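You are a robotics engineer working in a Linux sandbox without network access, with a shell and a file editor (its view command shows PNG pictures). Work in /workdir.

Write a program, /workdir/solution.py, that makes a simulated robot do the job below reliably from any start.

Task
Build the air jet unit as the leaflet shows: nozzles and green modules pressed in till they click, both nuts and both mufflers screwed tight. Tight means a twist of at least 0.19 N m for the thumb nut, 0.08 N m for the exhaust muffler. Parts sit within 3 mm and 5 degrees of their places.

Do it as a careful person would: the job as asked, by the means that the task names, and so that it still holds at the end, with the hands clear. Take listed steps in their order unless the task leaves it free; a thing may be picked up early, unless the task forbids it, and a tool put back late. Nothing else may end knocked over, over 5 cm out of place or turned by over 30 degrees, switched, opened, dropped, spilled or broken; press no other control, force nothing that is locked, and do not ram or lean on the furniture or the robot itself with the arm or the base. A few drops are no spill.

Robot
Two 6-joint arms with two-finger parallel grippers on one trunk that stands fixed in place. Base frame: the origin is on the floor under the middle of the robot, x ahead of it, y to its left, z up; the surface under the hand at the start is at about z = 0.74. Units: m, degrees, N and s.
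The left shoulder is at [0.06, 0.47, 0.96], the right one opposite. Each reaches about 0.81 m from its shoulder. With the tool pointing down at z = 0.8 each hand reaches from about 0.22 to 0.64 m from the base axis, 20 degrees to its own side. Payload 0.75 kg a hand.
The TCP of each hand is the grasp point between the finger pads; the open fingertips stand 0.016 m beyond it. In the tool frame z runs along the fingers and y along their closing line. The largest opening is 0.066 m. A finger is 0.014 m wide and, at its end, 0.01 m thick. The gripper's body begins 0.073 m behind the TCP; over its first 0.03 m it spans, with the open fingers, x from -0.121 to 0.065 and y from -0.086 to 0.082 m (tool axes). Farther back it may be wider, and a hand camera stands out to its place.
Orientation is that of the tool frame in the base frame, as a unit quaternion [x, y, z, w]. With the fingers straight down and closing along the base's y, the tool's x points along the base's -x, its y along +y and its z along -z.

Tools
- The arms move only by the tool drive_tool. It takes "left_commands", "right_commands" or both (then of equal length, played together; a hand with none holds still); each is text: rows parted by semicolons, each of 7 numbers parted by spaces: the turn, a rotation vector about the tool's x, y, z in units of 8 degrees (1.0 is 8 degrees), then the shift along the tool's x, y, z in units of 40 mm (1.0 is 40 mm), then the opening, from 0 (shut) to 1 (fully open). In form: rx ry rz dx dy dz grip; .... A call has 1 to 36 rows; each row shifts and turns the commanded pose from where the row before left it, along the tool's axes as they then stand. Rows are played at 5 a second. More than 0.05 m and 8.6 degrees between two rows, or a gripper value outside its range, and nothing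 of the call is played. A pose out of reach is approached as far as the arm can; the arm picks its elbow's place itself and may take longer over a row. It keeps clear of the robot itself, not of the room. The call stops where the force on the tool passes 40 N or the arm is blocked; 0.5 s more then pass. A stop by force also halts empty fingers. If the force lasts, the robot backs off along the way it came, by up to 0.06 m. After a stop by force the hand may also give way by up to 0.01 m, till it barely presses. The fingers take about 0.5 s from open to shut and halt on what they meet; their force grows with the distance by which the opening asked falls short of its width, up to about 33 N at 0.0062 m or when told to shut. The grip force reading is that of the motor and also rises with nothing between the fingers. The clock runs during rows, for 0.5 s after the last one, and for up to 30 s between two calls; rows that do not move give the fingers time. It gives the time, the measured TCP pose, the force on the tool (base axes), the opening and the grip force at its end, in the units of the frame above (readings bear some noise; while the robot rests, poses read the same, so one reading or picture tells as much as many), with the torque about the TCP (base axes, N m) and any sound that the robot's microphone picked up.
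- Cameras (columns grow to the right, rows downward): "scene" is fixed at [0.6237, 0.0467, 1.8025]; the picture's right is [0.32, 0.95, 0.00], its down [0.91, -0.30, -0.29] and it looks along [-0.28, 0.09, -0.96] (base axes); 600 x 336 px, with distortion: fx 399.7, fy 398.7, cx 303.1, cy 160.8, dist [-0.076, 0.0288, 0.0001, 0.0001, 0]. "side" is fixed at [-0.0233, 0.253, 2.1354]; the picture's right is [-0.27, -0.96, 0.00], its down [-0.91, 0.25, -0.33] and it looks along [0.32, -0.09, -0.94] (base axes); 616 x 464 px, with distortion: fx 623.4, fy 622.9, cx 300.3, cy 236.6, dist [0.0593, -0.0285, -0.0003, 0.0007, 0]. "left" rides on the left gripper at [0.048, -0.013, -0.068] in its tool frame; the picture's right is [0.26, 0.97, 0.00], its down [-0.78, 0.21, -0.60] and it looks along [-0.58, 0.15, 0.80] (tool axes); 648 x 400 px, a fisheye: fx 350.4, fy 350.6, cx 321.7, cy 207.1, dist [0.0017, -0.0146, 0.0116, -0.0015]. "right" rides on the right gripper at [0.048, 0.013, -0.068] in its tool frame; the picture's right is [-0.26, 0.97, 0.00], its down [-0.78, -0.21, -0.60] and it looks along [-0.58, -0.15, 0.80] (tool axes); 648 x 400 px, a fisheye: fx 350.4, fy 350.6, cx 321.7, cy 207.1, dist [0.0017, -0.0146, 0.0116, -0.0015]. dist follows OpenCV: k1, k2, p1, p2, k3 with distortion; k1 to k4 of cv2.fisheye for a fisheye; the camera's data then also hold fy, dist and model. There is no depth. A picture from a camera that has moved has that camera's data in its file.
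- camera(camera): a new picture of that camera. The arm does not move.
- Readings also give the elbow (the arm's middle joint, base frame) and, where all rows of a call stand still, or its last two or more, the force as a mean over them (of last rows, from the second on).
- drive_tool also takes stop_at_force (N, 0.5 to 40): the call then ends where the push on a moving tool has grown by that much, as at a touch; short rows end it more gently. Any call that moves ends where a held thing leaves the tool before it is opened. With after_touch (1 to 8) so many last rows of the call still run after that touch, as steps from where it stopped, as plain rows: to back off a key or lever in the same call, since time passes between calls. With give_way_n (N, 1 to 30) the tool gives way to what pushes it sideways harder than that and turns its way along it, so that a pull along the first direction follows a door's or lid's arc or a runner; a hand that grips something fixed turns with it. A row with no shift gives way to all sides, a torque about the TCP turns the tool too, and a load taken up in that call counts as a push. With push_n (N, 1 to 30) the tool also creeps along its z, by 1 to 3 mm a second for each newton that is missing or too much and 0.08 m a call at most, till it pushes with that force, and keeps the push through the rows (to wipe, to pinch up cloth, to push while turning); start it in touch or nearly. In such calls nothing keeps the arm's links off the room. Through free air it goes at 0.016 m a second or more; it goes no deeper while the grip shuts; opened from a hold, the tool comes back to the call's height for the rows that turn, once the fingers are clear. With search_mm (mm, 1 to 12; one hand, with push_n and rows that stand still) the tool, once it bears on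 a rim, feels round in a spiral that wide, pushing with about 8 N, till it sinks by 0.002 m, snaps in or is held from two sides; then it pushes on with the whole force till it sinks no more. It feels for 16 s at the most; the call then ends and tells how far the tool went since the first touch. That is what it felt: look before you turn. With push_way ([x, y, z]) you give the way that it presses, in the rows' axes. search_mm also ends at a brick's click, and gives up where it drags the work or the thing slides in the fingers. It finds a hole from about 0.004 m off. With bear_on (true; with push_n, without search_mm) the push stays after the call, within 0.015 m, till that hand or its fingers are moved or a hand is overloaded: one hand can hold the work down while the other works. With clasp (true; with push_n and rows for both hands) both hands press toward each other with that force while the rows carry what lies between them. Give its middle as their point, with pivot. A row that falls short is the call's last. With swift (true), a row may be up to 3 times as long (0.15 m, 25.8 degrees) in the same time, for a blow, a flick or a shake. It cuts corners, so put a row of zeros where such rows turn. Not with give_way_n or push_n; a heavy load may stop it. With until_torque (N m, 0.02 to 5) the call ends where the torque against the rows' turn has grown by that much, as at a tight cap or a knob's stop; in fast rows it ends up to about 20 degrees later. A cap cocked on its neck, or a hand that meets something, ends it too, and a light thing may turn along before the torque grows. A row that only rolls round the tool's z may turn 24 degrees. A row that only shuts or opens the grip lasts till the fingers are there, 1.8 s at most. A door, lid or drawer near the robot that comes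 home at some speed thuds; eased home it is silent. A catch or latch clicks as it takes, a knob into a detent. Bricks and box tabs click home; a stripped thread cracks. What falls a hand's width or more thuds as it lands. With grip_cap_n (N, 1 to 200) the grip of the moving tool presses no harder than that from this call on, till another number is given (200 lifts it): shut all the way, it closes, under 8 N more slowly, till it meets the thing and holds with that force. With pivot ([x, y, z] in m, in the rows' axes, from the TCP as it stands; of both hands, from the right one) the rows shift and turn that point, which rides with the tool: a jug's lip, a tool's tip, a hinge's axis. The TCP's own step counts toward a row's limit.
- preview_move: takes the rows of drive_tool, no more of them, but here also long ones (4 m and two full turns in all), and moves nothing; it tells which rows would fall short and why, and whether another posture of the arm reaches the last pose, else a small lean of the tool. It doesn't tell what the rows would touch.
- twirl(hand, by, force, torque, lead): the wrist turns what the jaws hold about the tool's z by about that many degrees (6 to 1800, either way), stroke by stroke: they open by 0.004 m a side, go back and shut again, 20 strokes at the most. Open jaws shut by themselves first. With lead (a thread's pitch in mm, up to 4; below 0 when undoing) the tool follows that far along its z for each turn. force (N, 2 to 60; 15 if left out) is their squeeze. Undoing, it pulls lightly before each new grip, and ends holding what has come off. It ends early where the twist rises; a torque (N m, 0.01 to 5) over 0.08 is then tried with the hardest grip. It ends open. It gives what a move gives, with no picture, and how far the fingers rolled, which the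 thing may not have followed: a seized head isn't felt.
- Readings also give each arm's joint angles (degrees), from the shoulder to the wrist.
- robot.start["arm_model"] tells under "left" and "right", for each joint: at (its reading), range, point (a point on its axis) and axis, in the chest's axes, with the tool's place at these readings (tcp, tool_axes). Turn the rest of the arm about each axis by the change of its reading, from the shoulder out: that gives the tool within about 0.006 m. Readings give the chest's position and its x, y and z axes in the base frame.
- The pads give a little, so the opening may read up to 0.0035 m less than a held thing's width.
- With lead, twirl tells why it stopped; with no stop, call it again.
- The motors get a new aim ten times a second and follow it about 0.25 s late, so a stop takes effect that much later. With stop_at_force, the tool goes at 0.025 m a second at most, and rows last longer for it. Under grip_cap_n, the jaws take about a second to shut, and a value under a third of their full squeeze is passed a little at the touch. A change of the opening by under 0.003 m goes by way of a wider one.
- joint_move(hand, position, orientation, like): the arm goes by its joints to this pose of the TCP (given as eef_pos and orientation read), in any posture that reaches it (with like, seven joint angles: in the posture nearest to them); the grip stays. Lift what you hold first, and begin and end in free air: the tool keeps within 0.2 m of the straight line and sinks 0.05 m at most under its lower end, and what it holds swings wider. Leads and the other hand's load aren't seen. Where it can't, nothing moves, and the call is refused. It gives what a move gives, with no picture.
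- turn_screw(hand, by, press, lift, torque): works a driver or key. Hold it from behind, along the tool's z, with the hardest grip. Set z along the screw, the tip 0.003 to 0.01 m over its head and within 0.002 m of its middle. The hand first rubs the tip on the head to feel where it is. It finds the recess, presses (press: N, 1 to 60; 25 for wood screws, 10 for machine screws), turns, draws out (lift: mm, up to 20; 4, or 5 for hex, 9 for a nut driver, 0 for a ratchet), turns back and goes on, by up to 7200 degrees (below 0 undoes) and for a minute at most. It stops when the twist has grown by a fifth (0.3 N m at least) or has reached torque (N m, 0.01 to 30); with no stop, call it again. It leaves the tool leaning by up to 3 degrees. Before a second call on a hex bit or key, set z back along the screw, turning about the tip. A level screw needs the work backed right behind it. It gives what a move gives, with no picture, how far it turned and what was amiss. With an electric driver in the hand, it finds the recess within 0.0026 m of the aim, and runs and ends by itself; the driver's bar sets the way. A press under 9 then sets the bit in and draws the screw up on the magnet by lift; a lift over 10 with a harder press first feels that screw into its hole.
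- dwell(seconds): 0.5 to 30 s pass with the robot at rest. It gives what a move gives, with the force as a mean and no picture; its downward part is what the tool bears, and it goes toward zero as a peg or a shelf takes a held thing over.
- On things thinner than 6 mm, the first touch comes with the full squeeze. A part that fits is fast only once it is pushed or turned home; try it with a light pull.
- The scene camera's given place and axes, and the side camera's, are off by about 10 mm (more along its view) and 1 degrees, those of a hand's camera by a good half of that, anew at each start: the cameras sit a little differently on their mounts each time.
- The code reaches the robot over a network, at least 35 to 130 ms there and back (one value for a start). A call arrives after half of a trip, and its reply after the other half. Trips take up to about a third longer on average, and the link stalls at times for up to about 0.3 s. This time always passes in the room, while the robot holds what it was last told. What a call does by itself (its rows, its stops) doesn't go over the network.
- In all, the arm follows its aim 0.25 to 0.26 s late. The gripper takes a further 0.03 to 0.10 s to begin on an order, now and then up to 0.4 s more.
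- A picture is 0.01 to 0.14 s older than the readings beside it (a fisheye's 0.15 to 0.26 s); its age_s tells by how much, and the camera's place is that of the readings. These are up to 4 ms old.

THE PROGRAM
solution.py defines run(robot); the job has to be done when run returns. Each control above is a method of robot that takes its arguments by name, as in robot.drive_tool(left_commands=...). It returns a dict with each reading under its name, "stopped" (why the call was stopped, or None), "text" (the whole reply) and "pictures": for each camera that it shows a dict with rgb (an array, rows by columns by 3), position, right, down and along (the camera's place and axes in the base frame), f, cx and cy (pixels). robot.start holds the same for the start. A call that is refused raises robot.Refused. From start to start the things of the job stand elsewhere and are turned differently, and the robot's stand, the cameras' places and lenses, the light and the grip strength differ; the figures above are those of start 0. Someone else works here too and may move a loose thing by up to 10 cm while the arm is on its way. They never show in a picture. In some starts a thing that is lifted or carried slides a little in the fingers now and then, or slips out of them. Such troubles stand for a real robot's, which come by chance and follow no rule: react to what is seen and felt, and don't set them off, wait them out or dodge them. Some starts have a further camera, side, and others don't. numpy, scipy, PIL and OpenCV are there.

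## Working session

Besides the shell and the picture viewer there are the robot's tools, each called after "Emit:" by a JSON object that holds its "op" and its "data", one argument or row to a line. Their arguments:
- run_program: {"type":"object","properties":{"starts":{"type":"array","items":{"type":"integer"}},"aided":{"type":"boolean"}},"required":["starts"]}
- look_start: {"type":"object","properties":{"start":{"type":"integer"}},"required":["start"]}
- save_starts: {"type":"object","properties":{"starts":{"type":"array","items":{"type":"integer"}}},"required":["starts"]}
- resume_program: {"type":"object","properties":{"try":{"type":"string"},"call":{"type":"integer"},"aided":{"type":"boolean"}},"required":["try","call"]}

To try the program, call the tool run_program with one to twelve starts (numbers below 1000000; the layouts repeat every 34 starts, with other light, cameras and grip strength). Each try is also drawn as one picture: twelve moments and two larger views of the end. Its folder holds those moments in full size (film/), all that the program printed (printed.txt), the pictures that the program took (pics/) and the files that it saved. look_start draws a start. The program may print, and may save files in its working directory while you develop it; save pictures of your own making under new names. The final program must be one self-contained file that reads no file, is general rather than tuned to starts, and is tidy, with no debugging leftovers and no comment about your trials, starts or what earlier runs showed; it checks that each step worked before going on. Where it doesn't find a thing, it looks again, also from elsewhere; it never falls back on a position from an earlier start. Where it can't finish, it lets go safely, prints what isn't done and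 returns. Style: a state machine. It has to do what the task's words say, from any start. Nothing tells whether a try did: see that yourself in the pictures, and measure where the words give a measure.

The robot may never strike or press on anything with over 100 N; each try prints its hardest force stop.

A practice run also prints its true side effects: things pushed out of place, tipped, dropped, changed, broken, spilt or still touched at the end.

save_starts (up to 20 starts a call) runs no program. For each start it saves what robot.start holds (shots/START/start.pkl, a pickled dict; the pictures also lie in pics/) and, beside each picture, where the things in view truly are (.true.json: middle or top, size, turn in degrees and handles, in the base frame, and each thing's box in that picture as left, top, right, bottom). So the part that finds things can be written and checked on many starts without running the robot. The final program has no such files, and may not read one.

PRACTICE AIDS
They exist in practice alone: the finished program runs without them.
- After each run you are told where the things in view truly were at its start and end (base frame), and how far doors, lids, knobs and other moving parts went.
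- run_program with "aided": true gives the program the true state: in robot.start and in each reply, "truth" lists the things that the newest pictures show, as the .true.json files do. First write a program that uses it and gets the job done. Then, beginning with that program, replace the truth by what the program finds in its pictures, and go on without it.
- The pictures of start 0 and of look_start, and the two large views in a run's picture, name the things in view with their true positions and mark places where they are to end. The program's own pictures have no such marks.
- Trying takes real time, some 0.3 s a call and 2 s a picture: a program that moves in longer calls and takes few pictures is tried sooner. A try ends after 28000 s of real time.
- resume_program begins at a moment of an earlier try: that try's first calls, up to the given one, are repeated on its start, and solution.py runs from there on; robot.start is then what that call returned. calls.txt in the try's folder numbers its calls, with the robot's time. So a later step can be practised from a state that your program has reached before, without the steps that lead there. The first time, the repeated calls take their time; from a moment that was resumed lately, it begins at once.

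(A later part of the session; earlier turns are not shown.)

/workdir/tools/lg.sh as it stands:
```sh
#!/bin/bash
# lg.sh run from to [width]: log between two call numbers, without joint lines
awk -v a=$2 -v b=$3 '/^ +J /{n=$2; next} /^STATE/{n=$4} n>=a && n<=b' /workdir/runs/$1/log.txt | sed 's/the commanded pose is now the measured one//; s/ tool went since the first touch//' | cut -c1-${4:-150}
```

Emit:
{"op": "run_program", "data": {
  "starts": [124,129,113,108,104,105,106,107,109,110,111,112]
}}

```text
start 124: the program ran to its end; ended at 790 s after 327 calls; force stops 0; side effects: none; picture: runs/026_start124/film.png
truly, at the start (base frame, m): valve manifold middle [0.293, 0.192, 0.773], turned -92.0 degrees; solenoid valve middle [0.349, 0.431, 0.756], turned 49.0 degrees; solenoid valve middle [0.469, 0.553, 0.756], turned 163.0 degrees; solenoid valve middle [0.231, 0.431, 0.756], turned 14.0 degrees; solenoid valve middle [0.321, 0.511, 0.756], turned -135.0 degrees; clamp bar middle [0.451, 0.351, 0.745], turned -71.0 degrees; driver module middle [0.286, -0.009, 0.764], turned -102.0 degrees; air nozzle middle [0.34, -0.021, 0.763], turned 168.0 degrees; driver module middle [0.277, -0.055, 0.764], turned -102.0 degrees; air nozzle middle [0.331, -0.066, 0.763], turned 168.0 degrees; driver module middle [0.268, -0.1, 0.764], turned -102.0 degrees; air nozzle middle [0.322, -0.111, 0.763], turned 168.0 degrees; driver module middle [0.258, -0.145, 0.764], turned -102.0 degrees; air nozzle middle [0.312, -0.156, 0.763], turned 168.0 degrees; thumb nut middle [0.561, 0.286, 0.748], turned -44.0 degrees; exhaust muffler middle [0.385, -0.053, 0.765], turned 168.0 degrees
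truly, at the end (base frame, m): valve manifold middle [0.293, 0.192, 0.773], turned -92.0 degrees; solenoid valve middle [0.297, 0.213, 0.777], turned -92.0 degrees; solenoid valve middle [0.297, 0.17, 0.777], turned -92.0 degrees; solenoid valve middle [0.231, 0.431, 0.756], turned 14.0 degrees; solenoid valve middle [0.299, 0.254, 0.777], turned -92.0 degrees; clamp bar middle [0.451, 0.351, 0.745], turned -71.0 degrees; driver module middle [0.287, -0.011, 0.764], turned -103.0 degrees; air nozzle middle [0.355, 0.253, 0.783], turned -168.0 degrees; driver module middle [0.277, -0.056, 0.764], turned -102.0 degrees; air nozzle middle [0.354, 0.211, 0.783], turned -167.0 degrees; driver module middle [0.268, -0.101, 0.764], turned -102.0 degrees; air nozzle middle [0.352, 0.169, 0.783], turned 163.0 degrees; driver module middle [0.258, -0.146, 0.764], turned -102.0 degrees; air nozzle middle [0.351, 0.126, 0.783], turned -105.0 degrees; thumb nut middle [0.561, 0.286, 0.748], turned -44.0 degrees; exhaust muffler middle [0.385, -0.056, 0.765], turned 168.0 degrees
SETBACK call 190 click the nozzle did not go into its seat
SETBACK call 207 approach the left hand was stopped on its way
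SETBACK call 210 approach the left hand was stopped on its way
SETBACK call 291 approach the left hand was stopped on its way
SETBACK call 294 approach the left hand was stopped on its way
SETBACK call 297 approach the left hand was stopped on its way
SETBACK call 300 approach the left hand was stopped on its way
SETBACK call 303 approach the left hand was stopped on its way
SETBACK call 306 approach the left hand was stopped on its way
SETBACK call 309 approach the left hand was stopped on its way
SETBACK call 312 approach the left hand was stopped on its way
SETBACK call 315 approach the left hand was stopped on its way
SETBACK call 318 approach the left hand was stopped on its way
SETBACK call 324 grip the left hand was stopped on its way
Stopped, since the left hand was stopped on its way. Not done: fit valve, fit bar, fit nut, fit nut, run down nut, tighten nut, tighten nut, tighten nut, fit module, fit module, fit module, fit module, fit muffler, fit muffler, tighten muffler, tighten muffler.
END calls 327 t 789.5 pics 67 left 16

start 129: the program ran to its end; ended at 2069 s after 1224 calls; force stops 0; side effects: none; picture: runs/026_start129/film.png
truly, at the start (base frame, m): valve manifold middle [0.515, 0.173, 0.773], turned -177.0 degrees; solenoid valve middle [0.715, 0.439, 0.756], turned 162.0 degrees; solenoid valve middle [0.417, 0.615, 0.756], turned 26.0 degrees; solenoid valve middle [0.395, 0.524, 0.756], turned 117.0 degrees; solenoid valve middle [0.429, 0.32, 0.756], turned -111.0 degrees; clamp bar middle [0.578, 0.388, 0.745], turned -110.0 degrees; driver module middle [0.437, 0.047, 0.764], turned -92.0 degrees; air nozzle middle [0.492, 0.045, 0.763], turned 178.0 degrees; driver module middle [0.435, 0.001, 0.764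], turned -92.0 degrees; air nozzle middle [0.49, -0.001, 0.763], turned 178.0 degrees; driver module middle [0.434, -0.045, 0.764], turned -92.0 degrees; air nozzle middle [0.489, -0.047, 0.763], turned 178.0 degrees; driver module middle [0.432, -0.091, 0.764], turned -92.0 degrees; air nozzle middle [0.487, -0.093, 0.763], turned 178.0 degrees; thumb nut middle [0.612, 0.044, 0.748], turned 87.0 degrees; exhaust muffler middle [0.541, 0.021, 0.765], turned 178.0 degrees
truly, at the end (base frame, m): valve manifold middle [0.514, 0.176, 0.773], turned -176.0 degrees; solenoid valve middle [0.452, 0.167, 0.777], turned -176.0 degrees; solenoid valve middle [0.536, 0.173, 0.777], turned -176.0 degrees; solenoid valve middle [0.577, 0.176, 0.777], turned -176.0 degrees; solenoid valve middle [0.494, 0.171, 0.777], turned -176.0 degrees; clamp bar middle [0.516, 0.16, 0.79], turned -176.0 degrees; driver module middle [0.574, 0.234, 0.78], turned -176.0 degrees; air nozzle middle [0.581, 0.12, 0.782], turned -116.0 degrees; driver module middle [0.532, 0.232, 0.78], turned -176.0 degrees; air nozzle middle [0.539, 0.117, 0.783], turned -176.0 degrees; driver module middle [0.49, 0.229, 0.78], turned -176.0 degrees; air nozzle middle [0.498, 0.115, 0.783], turned 166.0 degrees; driver module middle [0.448, 0.226, 0.78], turned -176.0 degrees; air nozzle middle [0.456, 0.112, 0.782], turned -103.0 degrees; thumb nut middle [0.411, 0.153, 0.803], turned -54.0 degrees; exhaust muffler middle [0.627, 0.231, 0.781], turned 143.0 degrees
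SETBACK call 442 set_down the nut did not stay where it was put
END calls 1224 t 2068.7 pics 178 left 0

start 113: the program ran to its end; ended at 2355 s after 1377 calls; force stops 0; side effects: none; picture: runs/026_start113/film.png
truly, at the start (base frame, m): valve manifold middle [0.47, 0.14, 0.773], turned 2.0 degrees; solenoid valve middle [0.421, 0.373, 0.756], turned -12.0 degrees; solenoid valve middle [0.568, 0.333, 0.756], turned 87.0 degrees; solenoid valve middle [0.466, 0.458, 0.756], turned 62.0 degrees; solenoid valve middle [0.667, 0.162, 0.756], turned 77.0 degrees; clamp bar middle [0.662, 0.36, 0.745], turned -73.0 degrees; driver module middle [0.353, 0.01, 0.764], turned -86.0 degrees; air nozzle middle [0.408, 0.013, 0.763], turned -176.0 degrees; driver module middle [0.356, -0.036, 0.764], turned -86.0 degrees; air nozzle middle [0.411, -0.033, 0.763], turned -176.0 degrees; driver module middle [0.359, -0.082, 0.764], turned -86.0 degrees; air nozzle middle [0.414, -0.079, 0.763], turned -176.0 degrees; driver module middle [0.362, -0.128, 0.764], turned -86.0 degrees; air nozzle middle [0.417, -0.125, 0.763], turned -176.0 degrees; thumb nut middle [0.547, -0.041, 0.748], turned -54.0 degrees; exhaust muffler middle [0.46, -0.006, 0.765], turned -176.0 degrees
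truly, at the end (base frame, m): valve manifold middle [0.482, 0.118, 0.773], turned 8.0 degrees; solenoid valve middle [0.419, 0.114, 0.777], turned 8.0 degrees; solenoid valve middle [0.502, 0.125, 0.777], turned 6.0 degrees; solenoid valve middle [0.461, 0.12, 0.777], turned 8.0 degrees; solenoid valve middle [0.544, 0.13, 0.777], turned 8.0 degrees; clamp bar middle [0.48, 0.134, 0.79], turned -172.0 degrees; driver module middle [0.427, 0.055, 0.78], turned -172.0 degrees; air nozzle middle [0.412, 0.169, 0.782], turned -157.0 degrees; driver module middle [0.469, 0.06, 0.78], turned -172.0 degrees; air nozzle middle [0.454, 0.175, 0.783], turned -128.0 degrees; driver module middle [0.511, 0.066, 0.78], turned 8.0 degrees; air nozzle middle [0.495, 0.18, 0.783], turned -84.0 degrees; driver module middle [0.552, 0.071, 0.78], turned 8.0 degrees; air nozzle middle [0.537, 0.186, 0.783], turned -37.0 degrees; thumb nut middle [0.376, 0.12, 0.803], turned -4.0 degrees; exhaust muffler middle [0.374, 0.056, 0.781], turned -173.0 degrees
SETBACK call 305 haul the valve is not where it was
SETBACK call 449 review the bar is not down in its seat
SETBACK call 515 lift the nut has left the fingers
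SETBACK call 1261 screw the fingers did not get the muffler
SETBACK call 1267 screw the left hand was stopped on its way
END calls 1377 t 2354.8 pics 196 left 0

start 108: the program ran to its end; ended at 1658 s after 948 calls; force stops 0; side effects: none; picture: runs/026_start108/film.png
truly, at the start (base frame, m): valve manifold middle [0.354, 0.148, 0.773], turned 90.0 degrees; solenoid valve middle [0.551, 0.304, 0.756], turned 47.0 degrees; solenoid valve middle [0.368, 0.494, 0.756], turned 156.0 degrees; solenoid valve middle [0.385, 0.386, 0.756], turned -137.0 degrees; solenoid valve middle [0.467, 0.423, 0.756], turned 27.0 degrees; clamp bar middle [0.521, 0.142, 0.745], turned 123.0 degrees; driver module middle [0.282, -0.118, 0.764], turned -64.0 degrees; air nozzle middle [0.331, -0.094, 0.763], turned -154.0 degrees; driver module middle [0.302, -0.159, 0.764], turned -64.0 degrees; air nozzle middle [0.351, -0.135, 0.763], turned -154.0 degrees; driver module middle [0.322, -0.201, 0.764], turned -64.0 degrees; air nozzle middle [0.371, -0.177, 0.763], turned -154.0 degrees; driver module middle [0.342, -0.242, 0.764], turned -64.0 degrees; air nozzle middle [0.392, -0.218, 0.763], turned -154.0 degrees; thumb nut middle [0.561, -0.159, 0.748], turned -136.0 degrees; exhaust muffler middle [0.386, -0.093, 0.765], turned -154.0 degrees
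truly, at the end (base frame, m): valve manifold middle [0.354, 0.147, 0.773], turned 90.0 degrees; solenoid valve middle [0.351, 0.21, 0.777], turned 89.0 degrees; solenoid valve middle [0.35, 0.084, 0.777], turned 90.0 degrees; solenoid valve middle [0.35, 0.126, 0.777], turned 90.0 degrees; solenoid valve middle [0.351, 0.168, 0.777], turned 90.0 degrees; clamp bar middle [0.338, 0.147, 0.79], turned 90.0 degrees; driver module middle [0.409, 0.084, 0.78], turned 90.0 degrees; air nozzle middle [0.294, 0.085, 0.783], turned -165.0 degrees; driver module middle [0.41, 0.126, 0.78], turned -90.0 degrees; air nozzle middle [0.294, 0.127, 0.783], turned -166.0 degrees; driver module middle [0.409, 0.168, 0.78], turned -90.0 degrees; air nozzle middle [0.294, 0.169, 0.782], turned -166.0 degrees; driver module middle [0.41, 0.21, 0.78], turned 90.0 degrees; air nozzle middle [0.294, 0.211, 0.783], turned -76.0 degrees; thumb nut middle [0.339, 0.252, 0.803], turned -96.0 degrees; exhaust muffler middle [0.401, 0.031, 0.781], turned -135.0 degrees
END calls 948 t 1658.4 pics 182 left 0

start 104: the program ran to its end; ended at 1483 s after 857 calls; force stops 0; side effects: none; picture: runs/026_start104/film.png
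truly, at the start (base frame, m): valve manifold middle [0.443, 0.278, 0.773], turned 164.0 degrees; solenoid valve middle [0.254, 0.305, 0.756], turned -16.0 degrees; solenoid valve middle [0.27, 0.462, 0.756], turned 111.0 degrees; solenoid valve middle [0.5, 0.497, 0.756], turned -12.0 degrees; solenoid valve middle [0.344, 0.44, 0.756], turned -158.0 degrees; clamp bar middle [0.429, 0.629, 0.745], turned -140.0 degrees; driver module middle [0.309, 0.033, 0.764], turned -89.0 degrees; air nozzle middle [0.364, 0.034, 0.763], turned -179.0 degrees; driver module middle [0.31, -0.013, 0.764], turned -89.0 degrees; air nozzle middle [0.365, -0.012, 0.763], turned -179.0 degrees; driver module middle [0.311, -0.059, 0.764], turned -89.0 degrees; air nozzle middle [0.366, -0.058, 0.763], turned -179.0 degrees; driver module middle [0.312, -0.105, 0.764], turned -89.0 degrees; air nozzle middle [0.367, -0.104, 0.763], turned -179.0 degrees; thumb nut middle [0.423, 0.44, 0.748], turned -129.0 degrees; exhaust muffler middle [0.415, 0.012, 0.765], turned -179.0 degrees
truly, at the end (base frame, m): valve manifold middle [0.444, 0.279, 0.773], turned 164.0 degrees; solenoid valve middle [0.382, 0.292, 0.777], turned 164.0 degrees; solenoid valve middle [0.503, 0.257, 0.777], turned 164.0 degrees; solenoid valve middle [0.463, 0.269, 0.777], turned 163.0 degrees; solenoid valve middle [0.423, 0.28, 0.777], turned 164.0 degrees; clamp bar middle [0.44, 0.263, 0.79], turned -16.0 degrees; driver module middle [0.52, 0.315, 0.78], turned 164.0 degrees; air nozzle middle [0.488, 0.204, 0.782], turned -151.0 degrees; driver module middle [0.479, 0.325, 0.78], turned 164.0 degrees; air nozzle middle [0.448, 0.215, 0.782], turned -152.0 degrees; driver module middle [0.439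, 0.337, 0.78], turned 164.0 degrees; air nozzle middle [0.407, 0.227, 0.783], turned -152.0 degrees; driver module middle [0.399, 0.349, 0.78], turned 164.0 degrees; air nozzle middle [0.367, 0.238, 0.782], turned -76.0 degrees; thumb nut middle [0.54, 0.234, 0.803], turned -146.0 degrees; exhaust muffler middle [0.568, 0.292, 0.781], turned 76.0 degrees
END calls 857 t 1483.0 pics 161 left 0

start 105: the program ran to its end; ended at 1604 s after 907 calls; force stops 0; side effects: none; picture: runs/026_start105/film.png
truly, at the start (base frame, m): valve manifold middle [0.377, 0.221, 0.773], turned 107.0 degrees; solenoid valve middle [0.531, 0.449, 0.756], turned 84.0 degrees; solenoid valve middle [0.328, 0.435, 0.756], turned 175.0 degrees; solenoid valve middle [0.468, 0.5, 0.756], turned 81.0 degrees; solenoid valve middle [0.553, 0.384, 0.756], turned 140.0 degrees; clamp bar middle [0.535, 0.189, 0.745], turned 85.0 degrees; driver module middle [0.297, 0.001, 0.764], turned -97.0 degrees; air nozzle middle [0.351, -0.006, 0.763], turned 173.0 degrees; driver module middle [0.291, -0.044, 0.764], turned -97.0 degrees; air nozzle middle [0.346, -0.051, 0.763], turned 173.0 degrees; driver module middle [0.285, -0.09, 0.764], turned -97.0 degrees; air nozzle middle [0.34, -0.097, 0.763], turned 173.0 degrees; driver module middle [0.28, -0.136, 0.764], turned -97.0 degrees; air nozzle middle [0.334, -0.143, 0.763], turned 173.0 degrees; thumb nut middle [0.611, 0.172, 0.748], turned 107.0 degrees; exhaust muffler middle [0.398, -0.035, 0.765], turned 173.0 degrees
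truly, at the end (base frame, m): valve manifold middle [0.376, 0.221, 0.773], turned 107.0 degrees; solenoid valve middle [0.379, 0.2, 0.777], turned 107.0 degrees; solenoid valve middle [0.391, 0.16, 0.777], turned 107.0 degrees; solenoid valve middle [0.354, 0.28, 0.777], turned 107.0 degrees; solenoid valve middle [0.366, 0.24, 0.777], turned 107.0 degrees; clamp bar middle [0.361, 0.217, 0.79], turned 107.0 degrees; driver module middle [0.448, 0.178, 0.78], turned -74.0 degrees; air nozzle middle [0.337, 0.143, 0.783], turned -178.0 degrees; driver module middle [0.435, 0.217, 0.78], turned -73.0 degrees; air nozzle middle [0.325, 0.184, 0.783], turned -132.0 degrees; driver module middle [0.423, 0.258, 0.78], turned -73.0 degrees; air nozzle middle [0.313, 0.224, 0.783], turned 153.0 degrees; driver module middle [0.411, 0.298, 0.78], turned -73.0 degrees; air nozzle middle [0.3, 0.264, 0.782], turned -72.0 degrees; thumb nut middle [0.392, 0.116, 0.803], turned 142.0 degrees; exhaust muffler middle [0.455, 0.124, 0.781], turned -178.0 degrees
SETBACK call 214 approach the valve is not where it was
SETBACK call 278 grip the left hand was stopped on its way
SETBACK call 284 grip the left hand was stopped on its way
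SETBACK call 290 grip the left hand was stopped on its way
END calls 907 t 1604.2 pics 176 left 0

start 106: the program ran to its end; ended at 1850 s after 1104 calls; force stops 0; side effects: none; picture: runs/026_start106/film.png
truly, at the start (base frame, m): valve manifold middle [0.367, 0.191, 0.773], turned -90.0 degrees; solenoid valve middle [0.475, 0.603, 0.756], turned -36.0 degrees; solenoid valve middle [0.252, 0.374, 0.756], turned 169.0 degrees; solenoid valve middle [0.496, 0.427, 0.756], turned 151.0 degrees; solenoid valve middle [0.393, 0.453, 0.756], turned -47.0 degrees; clamp bar middle [0.542, 0.26, 0.745], turned 87.0 degrees; driver module middle [0.418, 0.005, 0.764], turned -94.0 degrees; air nozzle middle [0.473, 0.001, 0.763], turned 176.0 degrees; driver module middle [0.415, -0.041, 0.764], turned -94.0 degrees; air nozzle middle [0.469, -0.045, 0.763], turned 176.0 degrees; driver module middle [0.411, -0.087, 0.764], turned -94.0 degrees; air nozzle middle [0.466, -0.091, 0.763], turned 176.0 degrees; driver module middle [0.408, -0.132, 0.764], turned -94.0 degrees; air nozzle middle [0.462, -0.137, 0.763], turned 176.0 degrees; thumb nut middle [0.481, 0.277, 0.748], turned -116.0 degrees; exhaust muffler middle [0.521, -0.026, 0.765], turned 176.0 degrees
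truly, at the end (base frame, m): valve manifold middle [0.367, 0.191, 0.773], turned -89.0 degrees; solenoid valve middle [0.371, 0.17, 0.777], turned -88.0 degrees; solenoid valve middle [0.37, 0.254, 0.777], turned -89.0 degrees; solenoid valve middle [0.371, 0.212, 0.777], turned -89.0 degrees; solenoid valve middle [0.372, 0.128, 0.777], turned -89.0 degrees; clamp bar middle [0.383, 0.192, 0.79], turned 90.0 degrees; driver module middle [0.311, 0.253, 0.78], turned -89.0 degrees; air nozzle middle [0.426, 0.255, 0.783], turned -164.0 degrees; driver module middle [0.311, 0.211, 0.78], turned -89.0 degrees; air nozzle middle [0.427, 0.213, 0.782], turned 135.0 degrees; driver module middle [0.313, 0.169, 0.78], turned -89.0 degrees; air nozzle middle [0.427, 0.171, 0.783], turned 149.0 degrees; driver module middle [0.313, 0.127, 0.78], turned -89.0 degrees; air nozzle middle [0.428, 0.129, 0.782], turned -149.0 degrees; thumb nut middle [0.382, 0.296, 0.803], turned -61.0 degrees; exhaust muffler middle [0.318, 0.306, 0.781], turned -134.0 degrees
SETBACK call 209 click the nozzle did not go into its seat
SETBACK call 316 lift the valve has left the fingers
SETBACK call 334 align the valve has left the fingers
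SETBACK call 364 set_down something is in the way of the valve
SETBACK call 391 set_down something is in the way of the valve
END calls 1104 t 1850.0 pics 203 left 0

start 107: the program ran to its end; ended at 1419 s after 854 calls; force stops 0; side effects: none; picture: runs/026_start107/film.png
truly, at the start (base frame, m): valve manifold middle [0.367, 0.185, 0.773], turned -89.0 degrees; solenoid valve middle [0.59, 0.524, 0.756], turned -14.0 degrees; solenoid valve middle [0.374, 0.47, 0.756], turned -5.0 degrees; solenoid valve middle [0.553, 0.317, 0.756], turned 96.0 degrees; solenoid valve middle [0.586, 0.435, 0.756], turned 100.0 degrees; clamp bar middle [0.535, 0.108, 0.745], turned -77.0 degrees; driver module middle [0.347, -0.005, 0.764], turned -98.0 degrees; air nozzle middle [0.401, -0.013, 0.763], turned 172.0 degrees; driver module middle [0.341, -0.051, 0.764], turned -98.0 degrees; air nozzle middle [0.395, -0.058, 0.763], turned 172.0 degrees; driver module middle [0.334, -0.096, 0.764], turned -98.0 degrees; air nozzle middle [0.389, -0.104, 0.763], turned 172.0 degrees; driver module middle [0.328, -0.142, 0.764], turned -98.0 degrees; air nozzle middle [0.383, -0.149, 0.763], turned 172.0 degrees; thumb nut middle [0.551, 0.385, 0.748], turned -78.0 degrees; exhaust muffler middle [0.448, -0.042, 0.765], turned 172.0 degrees
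truly, at the end (base frame, m): valve manifold middle [0.367, 0.185, 0.773], turned -89.0 degrees; solenoid valve middle [0.372, 0.122, 0.777], turned -88.0 degrees; solenoid valve middle [0.369, 0.248, 0.777], turned -89.0 degrees; solenoid valve middle [0.37, 0.206, 0.777], turned -88.0 degrees; solenoid valve middle [0.371, 0.164, 0.777], turned -89.0 degrees; clamp bar middle [0.383, 0.186, 0.79], turned -88.0 degrees; driver module middle [0.31, 0.246, 0.78], turned -89.0 degrees; air nozzle middle [0.425, 0.249, 0.782], turned -118.0 degrees; driver module middle [0.312, 0.204, 0.78], turned -89.0 degrees; air nozzle middle [0.426, 0.207, 0.783], turned 152.0 degrees; driver module middle [0.313, 0.162, 0.78], turned 91.0 degrees; air nozzle middle [0.427, 0.165, 0.782], turned 32.0 degrees; driver module middle [0.314, 0.12, 0.78], turned -89.0 degrees; air nozzle middle [0.428, 0.123, 0.782], turned 120.0 degrees; thumb nut middle [0.38, 0.29, 0.803], turned -22.0 degrees; exhaust muffler middle [0.317, 0.299, 0.781], turned 136.0 degrees
END calls 854 t 1419.2 pics 168 left 0

start 109: the program ran to its end; ended at 1601 s after 921 calls; force stops 0; side effects: none; picture: runs/026_start109/film.png
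truly, at the start (base frame, m): valve manifold middle [0.353, 0.172, 0.773], turned 93.0 degrees; solenoid valve middle [0.272, 0.366, 0.756], turned 91.0 degrees; solenoid valve middle [0.406, 0.429, 0.756], turned -90.0 degrees; solenoid valve middle [0.529, 0.256, 0.756], turned -53.0 degrees; solenoid valve middle [0.275, 0.479, 0.756], turned 60.0 degrees; clamp bar middle [0.549, 0.084, 0.745], turned 107.0 degrees; driver module middle [0.314, -0.041, 0.764], turned -90.0 degrees; air nozzle middle [0.369, -0.041, 0.763], turned 180.0 degrees; driver module middle [0.314, -0.087, 0.764], turned -90.0 degrees; air nozzle middle [0.369, -0.087, 0.763], turned 180.0 degrees; driver module middle [0.314, -0.133, 0.764], turned -90.0 degrees; air nozzle middle [0.369, -0.133, 0.763], turned 180.0 degrees; driver module middle [0.314, -0.179, 0.764], turned -90.0 degrees; air nozzle middle [0.369, -0.179, 0.763], turned 180.0 degrees; thumb nut middle [0.251, -0.046, 0.748], turned -146.0 degrees; exhaust muffler middle [0.419, -0.064, 0.765], turned 180.0 degrees
truly, at the end (base frame, m): valve manifold middle [0.353, 0.172, 0.773], turned 93.0 degrees; solenoid valve middle [0.35, 0.151, 0.777], turned 92.0 degrees; solenoid valve middle [0.345, 0.235, 0.777], turned 93.0 degrees; solenoid valve middle [0.347, 0.192, 0.777], turned 93.0 degrees; solenoid valve middle [0.352, 0.109, 0.777], turned 93.0 degrees; clamp bar middle [0.337, 0.17, 0.79], turned 93.0 degrees; driver module middle [0.411, 0.112, 0.78], turned -87.0 degrees; air nozzle middle [0.296, 0.106, 0.782], turned -87.0 degrees; driver module middle [0.409, 0.154, 0.78], turned -87.0 degrees; air nozzle middle [0.294, 0.148, 0.782], turned 108.0 degrees; driver module middle [0.407, 0.196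, 0.78], turned -87.0 degrees; air nozzle middle [0.292, 0.19, 0.783], turned 107.0 degrees; driver module middle [0.404, 0.238, 0.78], turned -87.0 degrees; air nozzle middle [0.289, 0.231, 0.783], turned -176.0 degrees; thumb nut middle [0.342, 0.066, 0.803], turned 134.0 degrees; exhaust muffler middle [0.406, 0.059, 0.781], turned 79.0 degrees
END calls 921 t 1600.7 pics 169 left 0

start 110: the program ran to its end; ended at 1531 s after 914 calls; force stops 0; side effects: none; picture: runs/026_start110/film.png
truly, at the start (base frame, m): valve manifold middle [0.394, 0.203, 0.773], turned 92.0 degrees; solenoid valve middle [0.627, 0.429, 0.756], turned 76.0 degrees; solenoid valve middle [0.336, 0.461, 0.756], turned -41.0 degrees; solenoid valve middle [0.566, 0.169, 0.756], turned 23.0 degrees; solenoid valve middle [0.43, 0.413, 0.756], turned -41.0 degrees; clamp bar middle [0.506, 0.31, 0.745], turned -90.0 degrees; driver module middle [0.338, 0.017, 0.764], turned -89.0 degrees; air nozzle middle [0.393, 0.019, 0.763], turned -179.0 degrees; driver module middle [0.339, -0.029, 0.764], turned -89.0 degrees; air nozzle middle [0.394, -0.027, 0.763], turned -179.0 degrees; driver module middle [0.34, -0.075, 0.764], turned -89.0 degrees; air nozzle middle [0.395, -0.073, 0.763], turned -179.0 degrees; driver module middle [0.341, -0.12, 0.764], turned -89.0 degrees; air nozzle middle [0.396, -0.119, 0.763], turned -179.0 degrees; thumb nut middle [0.605, 0.008, 0.748], turned -58.0 degrees; exhaust muffler middle [0.443, -0.003, 0.765], turned -179.0 degrees
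truly, at the end (base frame, m): valve manifold middle [0.394, 0.203, 0.773], turned 91.0 degrees; solenoid valve middle [0.39, 0.224, 0.777], turned 91.0 degrees; solenoid valve middle [0.391, 0.14, 0.777], turned 91.0 degrees; solenoid valve middle [0.388, 0.266, 0.777], turned 89.0 degrees; solenoid valve middle [0.39, 0.182, 0.777], turned 91.0 degrees; clamp bar middle [0.378, 0.203, 0.79], turned -89.0 degrees; driver module middle [0.45, 0.141, 0.78], turned -89.0 degrees; air nozzle middle [0.335, 0.139, 0.782], turned -163.0 degrees; driver module middle [0.45, 0.183, 0.78], turned -89.0 degrees; air nozzle middle [0.334, 0.181, 0.782], turned -149.0 degrees; driver module middle [0.449, 0.225, 0.78], turned -89.0 degrees; air nozzle middle [0.333, 0.223, 0.783], turned 152.0 degrees; driver module middle [0.448, 0.267, 0.78], turned -89.0 degrees; air nozzle middle [0.332, 0.265, 0.783], turned 167.0 degrees; thumb nut middle [0.38, 0.098, 0.803], turned 23.0 degrees; exhaust muffler middle [0.443, 0.088, 0.781], turned -164.0 degrees
SETBACK call 362 approach the bar is not where it was
END calls 914 t 1531.1 pics 179 left 0

start 111: the program ran to its end; ended at 1611 s after 916 calls; force stops 0; side effects: none; picture: runs/026_start111/film.png
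truly, at the start (base frame, m): valve manifold middle [0.358, 0.156, 0.773], turned -94.0 degrees; solenoid valve middle [0.347, 0.356, 0.756], turned -167.0 degrees; solenoid valve middle [0.526, 0.491, 0.756], turned 47.0 degrees; solenoid valve middle [0.423, 0.466, 0.756], turned -45.0 degrees; solenoid valve middle [0.548, 0.164, 0.756], turned -1.0 degrees; clamp bar middle [0.501, 0.218, 0.745], turned -88.0 degrees; driver module middle [0.35, -0.057, 0.764], turned -113.0 degrees; air nozzle middle [0.4, -0.078, 0.763], turned 157.0 degrees; driver module middle [0.332, -0.099, 0.764], turned -113.0 degrees; air nozzle middle [0.383, -0.12, 0.763], turned 157.0 degrees; driver module middle [0.314, -0.142, 0.764], turned -113.0 degrees; air nozzle middle [0.365, -0.163, 0.763], turned 157.0 degrees; driver module middle [0.297, -0.184, 0.764], turned -113.0 degrees; air nozzle middle [0.347, -0.205, 0.763], turned 157.0 degrees; thumb nut middle [0.528, 0.064, 0.748], turned 163.0 degrees; exhaust muffler middle [0.438, -0.118, 0.765], turned 157.0 degrees
truly, at the end (base frame, m): valve manifold middle [0.358, 0.156, 0.773], turned -94.0 degrees; solenoid valve middle [0.365, 0.218, 0.777], turned -93.0 degrees; solenoid valve middle [0.36, 0.135, 0.777], turned -94.0 degrees; solenoid valve middle [0.363, 0.176, 0.777], turned -94.0 degrees; solenoid valve middle [0.357, 0.093, 0.777], turned -94.0 degrees; clamp bar middle [0.373, 0.155, 0.79], turned -94.0 degrees; driver module middle [0.307, 0.222, 0.78], turned -94.0 degrees; air nozzle middle [0.422, 0.215, 0.783], turned 101.0 degrees; driver module middle [0.305, 0.18, 0.78], turned -94.0 degrees; air nozzle middle [0.419, 0.173, 0.782], turned 61.0 degrees; driver module middle [0.302, 0.138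, 0.78], turned -94.0 degrees; air nozzle middle [0.416, 0.131, 0.782], turned 40.0 degrees; driver module middle [0.299, 0.097, 0.78], turned 86.0 degrees; air nozzle middle [0.413, 0.089, 0.782], turned 114.0 degrees; thumb nut middle [0.381, 0.26, 0.803], turned -177.0 degrees; exhaust muffler middle [0.318, 0.275, 0.781], turned 146.0 degrees
END calls 916 t 1611.4 pics 173 left 0

start 112: the program ran to its end; ended at 1700 s after 1053 calls; force stops 0; side effects: none; picture: runs/026_start112/film.png
truly, at the start (base frame, m): valve manifold middle [0.373, 0.211, 0.773], turned -89.0 degrees; solenoid valve middle [0.35, 0.606, 0.756], turned 78.0 degrees; solenoid valve middle [0.384, 0.462, 0.756], turned 98.0 degrees; solenoid valve middle [0.657, 0.519, 0.756], turned -152.0 degrees; solenoid valve middle [0.312, 0.396, 0.756], turned -69.0 degrees; clamp bar middle [0.571, 0.326, 0.745], turned 103.0 degrees; driver module middle [0.395, -0.017, 0.764], turned -103.0 degrees; air nozzle middle [0.449, -0.029, 0.763], turned 167.0 degrees; driver module middle [0.385, -0.062, 0.764], turned -103.0 degrees; air nozzle middle [0.439, -0.074, 0.763], turned 167.0 degrees; driver module middle [0.375, -0.107, 0.764], turned -103.0 degrees; air nozzle middle [0.429, -0.119, 0.763], turned 167.0 degrees; driver module middle [0.365, -0.152, 0.764], turned -103.0 degrees; air nozzle middle [0.419, -0.164, 0.763], turned 167.0 degrees; thumb nut middle [0.642, -0.111, 0.748], turned 164.0 degrees; exhaust muffler middle [0.492, -0.062, 0.765], turned 167.0 degrees
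truly, at the end (base frame, m): valve manifold middle [0.373, 0.212, 0.773], turned -89.0 degrees; solenoid valve middle [0.377, 0.233, 0.777], turned -89.0 degrees; solenoid valve middle [0.377, 0.191, 0.777], turned -89.0 degrees; solenoid valve middle [0.378, 0.149, 0.777], turned -89.0 degrees; solenoid valve middle [0.376, 0.275, 0.777], turned -90.0 degrees; clamp bar middle [0.389, 0.211, 0.79], turned 91.0 degrees; driver module middle [0.317, 0.274, 0.78], turned -89.0 degrees; air nozzle middle [0.432, 0.275, 0.783], turned 150.0 degrees; driver module middle [0.318, 0.232, 0.78], turned -89.0 degrees; air nozzle middle [0.433, 0.233, 0.783], turned 133.0 degrees; driver module middle [0.319, 0.19, 0.78], turned -89.0 degrees; air nozzle middle [0.433, 0.191, 0.783], turned 121.0 degrees; driver module middle [0.319, 0.148, 0.78], turned -89.0 degrees; air nozzle middle [0.434, 0.149, 0.783], turned -149.0 degrees; thumb nut middle [0.39, 0.107, 0.803], turned -164.0 degrees; exhaust muffler middle [0.324, 0.327, 0.781], turned -164.0 degrees
END calls 1053 t 1699.7 pics 192 left 0
```

```bash
cd /workdir; tools/lg.sh 026_start124 200 212 220; echo ......; tools/lg.sh 026_start124 284 327 220 | head -70
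```

```text
   lower 2.8 5.38 [-2.   4.1  7.4]
STATE click call 200 t 394.4 fit nozzle
      [201] ['heard: snap']
   STOP left [-1.   1.4  0.4] the left: [0.0003, -0.0015, -0.0064] | heard: snap | stopped in row 3 (left hand): it sank and bears again, or is held from two sides; 
   pressed 20 -0.88
STATE release call 202 t 398.4 fit nozzle
STATE review call 204 t 401.6 fit nozzle
   pic 48 call 205 left
   obs manifold 0.89 202 [-0.2   0.13  0.1 ] [0.03 0.12 0.01]
   part nozzle 1.0 62 [-0.53 -0.11  0.93] [-0.68  3.29  0.  ]
STATE choose call 205 t 401.6 fit valve
   pick 3.69 left tilt 0.0 across 24 [231.76 442.03 764.  ]
STATE approach call 205 t 401.6 fit valve
   STOP left [-0.5 -0.7  1.9] left hand out of reach, approached as far as the arm can: row 35 (row 35: the arm would meet the robot's body; short by 0.033 m and 1.0 degrees)
SETBACK call 207 approach the left hand was stopped on its way
STATE recover call 207 t 417.8 fit valve
STATE choose call 208 t 419.6 fit valve
   pick 3.76 left tilt 6.0 across 24 [231.97 441.22 764.64]
STATE approach call 208 t 419.6 fit valve
   STOP left [ 0.6 -0.7  1.4] left hand out of reach, approached as far as the arm can: row 7 (row 7: the arm would meet the robot's body; short by 0.024 m and 1.0 degrees)
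SETBACK call 210 approach the left hand was stopped on its way
STATE recover call 210 t 429.7 fit valve
STATE choose call 211 t 431.7 fit valve
   pick 0.47 left tilt 0.0 across 24 [328.94 508.56 764.  ]
STATE approach call 211 t 431.7 fit valve
......
   lower -3 -0.42 [-1.8  4.   7.2]
   pic 65 call 285 left
   obs manifold 0.71 325 [ 0.15 -0.11  0.14] [ 0.12 -0.07  0.03]
   load valve 0.96 109 [-0.47  0.13 -0.36] [ 0.29 -0.38 -0.27] 
   sunk [ 0.12 -0.07 -0.05 -0.55  0.17 -0.5 ]
STATE release call 285 t 607.1 fit valve
STATE review call 287 t 610.5 fit valve
   pic 66 call 288 left
   obs manifold 0.73 438 [ 0.08 -0.26 -0.47] [-0.17 -0.01 -0.04]
   part valve 0.99 144 [0.03 0.3  0.26] [-0.41 -0.18 -0.48]
STATE choose call 288 t 610.5 fit valve
   pick 4.7 left tilt 0.0 across 24 [232.   441.69 764.  ]
STATE approach call 288 t 610.5 fit valve
   STOP left [ 0.1 -0.7  1.8] left hand out of reach, approached as far as the arm can: row 29 (row 29: the arm would meet the robot's body; short by 0.03 m and 1.0 degrees)
SETBACK call 291 approach the left hand was stopped on its way
STATE recover call 291 t 633.8 fit valve
STATE choose call 292 t 635.6 fit valve
   pick 5.62 left tilt 12.0 across 24 [232.41 440.08 765.11]
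STATE approach call 292 t 635.6 fit valve
   STOP left [0.9 0.2 0.9] left hand out of reach, approached as far as the arm can: row 8 (row 8: the arm would meet the robot's body; short by 0.018 m and 0.0 degrees)
SETBACK call 294 approach the left hand was stopped on its way
STATE recover call 294 t 645.7 fit valve
STATE choose call 295 t 647.8 fit valve
   pick 5.65 left tilt 6.0 across 24 [232.21 440.88 764.64]
STATE approach call 295 t 647.8 fit valve
   STOP left [-0.3 -1.   1.4] left hand out of reach, approached as far as the arm can: row 3 (row 3: the arm would meet the robot's body; short by 0.025 m and 2.0 degrees)
SETBACK call 297 approach the left hand was stopped on its way
STATE recover call 297 t 657.1 fit valve
STATE choose call 298 t 659.1 fit valve
   pick 5.72 left tilt 0.0 across 24 [232.   441.69 764.  ]
STATE approach call 298 t 659.1 fit valve
   STOP left [1.9 0.4 0.8] left hand out of reach, approached as far as the arm can: row 31 (row 31: the arm would meet the robot's body; short by 0.032 m and 1.0 degrees)
SETBACK call 300 approach the left hand was stopped on its way
STATE recover call 300 t 674.1 fit valve
STATE choose call 301 t 676.1 fit valve
   pick 5.78 left tilt 6.0 across 24 [231.79 442.5  764.64]
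STATE approach call 301 t 676.1 fit valve
   STOP left [ 1.  -0.6  2.1] left hand out of reach, approached as far as the arm can: row 7 (row 7: the arm would meet the robot's body; short by 0.033 m and 1.0 degrees)
SETBACK call 303 approach the left hand was stopped on its way
STATE recover call 303 t 686.4 fit valve
STATE choose call 304 t 688.2 fit valve
   pick 6.7 left tilt 0.0 across 24 [232.   441.69 764.  ]
STATE approach call 304 t 688.2 fit valve
   STOP left [ 1.  -0.1  1. ] left hand out of reach, approached as far as the arm can: row 31 (row 31: the arm would meet the robot's body; short by 0.031 m and 1.0 degrees)
SETBACK call 306 approach the left hand was stopped on its way
STATE recover call 306 t 704.3 fit valve
STATE choose call 307 t 706.3 fit valve
   pick 7.62 left tilt 12.0 across 24 [232.41 440.08 765.11]
STATE approach call 307 t 706.3 fit valve
   STOP left [0.8 0.4 2. ] left hand out of reach, approached as far as the arm can: row 8 (row 8: the arm would meet the robot's body; short by 0.018 m and 0.0 degrees)
SETBACK call 309 approach the left hand was stopped on its way
STATE recover call 309 t 718.6 fit valve
STATE choose call 310 t 720.6 fit valve
   pick 7.65 left tilt 6.0 across 24 [232.21 440.88 764.64]
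STATE approach call 310 t 720.6 fit valve
   STOP left [ 0.6 -0.9  1.2] left hand out of reach, approached as far as the arm can: row 3 (row 3: the arm would meet the robot's body; short by 0.024 m and 2.0 degrees)
SETBACK call 312 approach the left hand was stopped on its way
STATE recover call 312 t 731.4 fit valve
STATE choose call 313 t 733.4 fit valve
   pick 7.72 left tilt 0.0 across 24 [232.   441.69 764.  ]
STATE approach call 313 t 733.4 fit valve
   STOP left [ 1.2 -0.4  1.4] left hand out of reach, approached as far as the arm can: row 31 (row 31: the arm would meet the robot's body; short by 0.032 m and 1.0 degrees)
SETBACK call 315 approach the left hand was stopped on its way
STATE recover call 315 t 749.5 fit valve
STATE choose call 316 t 751.3 fit valve
   pick 7.78 left tilt 6.0 across 24 [231.79 442.5  764.64]
STATE approach call 316 t 751.3 fit valve
   STOP left [ 0.6 -2.1  0.2] left hand out of reach, approached as far as the arm can: row 7 (row 7: the arm would meet the robot's body; short by 0.034 m and 1.0 degrees)
SETBACK call 318 approach the left hand was stopped on its way
STATE recover call 318 t 763.6 fit valve
```

```bash
cd /workdir; tools/lg.sh 026_start105 270 300 220; echo ....; tools/lg.sh 026_start113 1235 1290 200
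```

```text
STATE review call 271 t 537.2 fit valve
   pic 65 call 272 left
   obs manifold 0.72 353 [-0.12  0.18  0.02] [ 0.11 -0.01 -0.1 ]
   part valve 0.98 109 [ 0.2  -0.42 -0.21] [-0.44  0.46  1.64]
STATE choose call 272 t 537.2 fit valve
   pick 6.38 left tilt 6.0 across 24 [476.05 581.   764.64]
STATE approach call 272 t 537.2 fit valve
   pic 66 call 275 left
   obs valve 1.0 184 [-0.29  0.39  0.27] [-0.03 -0.04 -0.17]
STATE grip call 275 t 552.5 fit valve
   STOP left [-1.2  0.1  5.1] stopped in row 5 (left hand): the force on the tool changed by as much as was asked; the commanded pose now lies on the row's line, as far along as the tool got
SETBACK call 278 grip the left hand was stopped on its way
STATE recover call 278 t 557.2 fit valve
STATE choose call 279 t 559.8 fit valve
   pick 6.82 left tilt 12.0 across 24 [474.86 581.21 765.11]
STATE approach call 279 t 559.8 fit valve
   pic 67 call 281 left
   obs valve 0.98 189 [ 0.38  0.36 -0.37] [-0.01  0.01 -0.  ]
STATE grip call 281 t 575.7 fit valve
   STOP left [ 0.4 -0.1  1.5] stopped in row 4 (left hand): the force on the tool changed by as much as was asked; the commanded pose now lies on the row's line, as far along as the tool got
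SETBACK call 284 grip the left hand was stopped on its way
STATE recover call 284 t 580.2 fit valve
STATE choose call 285 t 582.7 fit valve
   pick 6.86 left tilt 0.0 across 24 [476.82 581.43 764.  ]
STATE approach call 285 t 582.7 fit valve
   pic 68 call 287 left
   obs valve 0.99 179 [ 0.05  0.14 -0.02] [-0.01 -0.03 -0.06]
STATE grip call 287 t 598.8 fit valve
   STOP left [-1.4 -0.1  4. ] stopped in row 5 (left hand): the force on the tool changed by as much as was asked; the commanded pose now lies on the row's line, as far along as the tool got
SETBACK call 290 grip the left hand was stopped on its way
STATE recover call 290 t 603.4 fit valve
STATE choose call 291 t 606.0 fit valve
   pick 7.25 left tilt 30.0 across 60 [484.87 577.61 765.36]
STATE approach call 291 t 606.0 fit valve
   detour [0.02 0.03 0.03 0.03 0.02 0.02 0.03 0.03 0.03 0.03 0.02 0.02 0.01]
   pic 69 call 294 left
   obs valve 0.94 149 [ 0.87 -0.03  0.11] [-0.01 -0.03  0.07]
STATE grip call 294 t 623.2 fit valve
   settled 1 [-0.08 -0.89  0.01] [-0.22  0.19 -0.22]
   shut 59.8 25.1 [1.1 0.6 2.8]
STATE lift call 298 t 628.5 fit valve
   pic 70 call 300 left
   load valve 0.8 153 [ 0.17  0.26 -1.16] [ 0.02 -0.8  -0.33] 
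STATE carry call 300 t 630.7 fit valve
   drop 4.32 [480.  40. 740.] False
STATE set_down call 300 t 630.7 fit valve
....
   unsettled [-0.13 -1.37 -1.62] [-0.69  0.08 -0.11]
   shut 16.0 19.6 [ 0.4 -1.4  0.7]
     turn 10 10 True twist 0.16 [ 7.6 -6.1 -1.4]
     turn 4 14 True twist 0.15 [ 7.5 -6.3 -1.5]
     turn 4 18 True twist 0.07 [ 9.3 -8.1 -3.7]
     turn 4 22 True twist 0.01 [ 9.2 -7.3 -4. ]
     turn 4 26 True twist 0.02 [10.6 -9.1 -4.8]
     turn 4 30 True twist -0.05 [11.9 -8.9 -5.1]
     turn 4 34 True twist -0.03 [10.3 -7.7 -4.1]
     turn 4 38 True twist -0.15 [ 13.6 -10.2  -6.7]
     turn 4 42 True twist -0.09 [ 11.1 -10.   -5.2]
     turn 4 46 True twist -0.01 [ 9.8 -8.4 -4.1]
     turn 25 71 True twist 0.02 [-8.8  3.8  3.9]
     turn 25 96 True twist 0.04 [-4.1  1.7  1. ]
   STOP left [ 7.  -3.   0.7] stopped in row 5 (left hand): the held thing left the tool; 
     turn 19 113.37 False twist 0.02 [ 7.7 -3.2  0.5]
   stroke 113.37 0.16 turns 3.83 height 0
   STOP left [-2.4  1.9  6.4] stops so far: 1 | stopped in row 20 (left hand): the arm was blocked (hand on something outside); 
   unsettled [ 5.42  9.11 -0.14] [0.39 0.03 0.94]
   shut 0.0 0.0 [-0.2 -6.1  2.7]
SETBACK call 1261 screw the fingers did not get the muffler
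STATE recover call 1261 t 2195.3 tighten muffler
STATE choose call 1263 t 2198.9 tighten muffler
STATE screw call 1263 t 2198.9 tighten muffler
   strokes left 30.0 340 455
   pic 187 call 1265 left
   obs manifold 0.03 8 [-0.14 -0.14 -0.05] [-0.    0.01  0.  ]
   obs manifold 0.71 225 [ 13.37 -22.33  -0.8 ] [-0.11  0.14  5.26]
   STOP left [ 4.9 -5.4  3.5] stops so far: 1 | stopped in row 5 (left hand): the force on the tool changed by as much as was asked; the commanded pose now lies on the row's line, as far along as the 
SETBACK call 1267 screw the left hand was stopped on its way
STATE recover call 1267 t 2205.6 tighten muffler
STATE choose call 1268 t 2207.8 tighten muffler
STATE screw call 1268 t 2207.8 tighten muffler
   strokes left 30.0 0 90
   pic 188 call 1270 left
   obs manifold 0.67 156 [-1.06 -2.02  0.4 ] [-0.2  -0.01 -0.13]
   pic 189 call 1272 left
   obs manifold 0.67 172 [-2.19  0.25 -2.2 ] [ 0.21  0.1  -0.42]
   unsettled [-0.2   2.42 -4.62] [ 0.37  0.2  -0.14]
   shut 15.5 20.0 [-5.8  5.4  0.1]
     turn 10 10 True twist 0.18 [ 5.9 -5.  -0.6]
     turn 4 14 True twist 0.16 [ 6.3 -7.4 -2. ]
     turn 4 18 True twist 0.14 [ 7.  -6.8 -0.6]
     turn 4 22 True twist 0.1 [ 6.5 -6.3 -1.7]
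     turn 4 26 True twist 0.12 [ 6.8 -6.2 -0.7]
     turn 4 30 True twist 0.13 [ 7.5 -6.7 -1.8]
     turn 4 34 True twist 0.22 [ 6.6 -6.5 -1.7]
     turn 4 38 True twist 0.14 [ 7.6 -5.8 -1.2]
     turn 4 42 True twist 0.11 [ 4.5 -4.8 -0.5]
     turn 4 46 True twist 0.17 [ 4.3 -3.8 -2. ]
     turn 4 50 True twist 0.14 [-5.7  2.9 -3.2]
     turn 4 54 True twist 0.14 [-9.1  4.4  2. ]
     turn 4 58 True twist 0.09 [-8.1  5.1  3. ]
```

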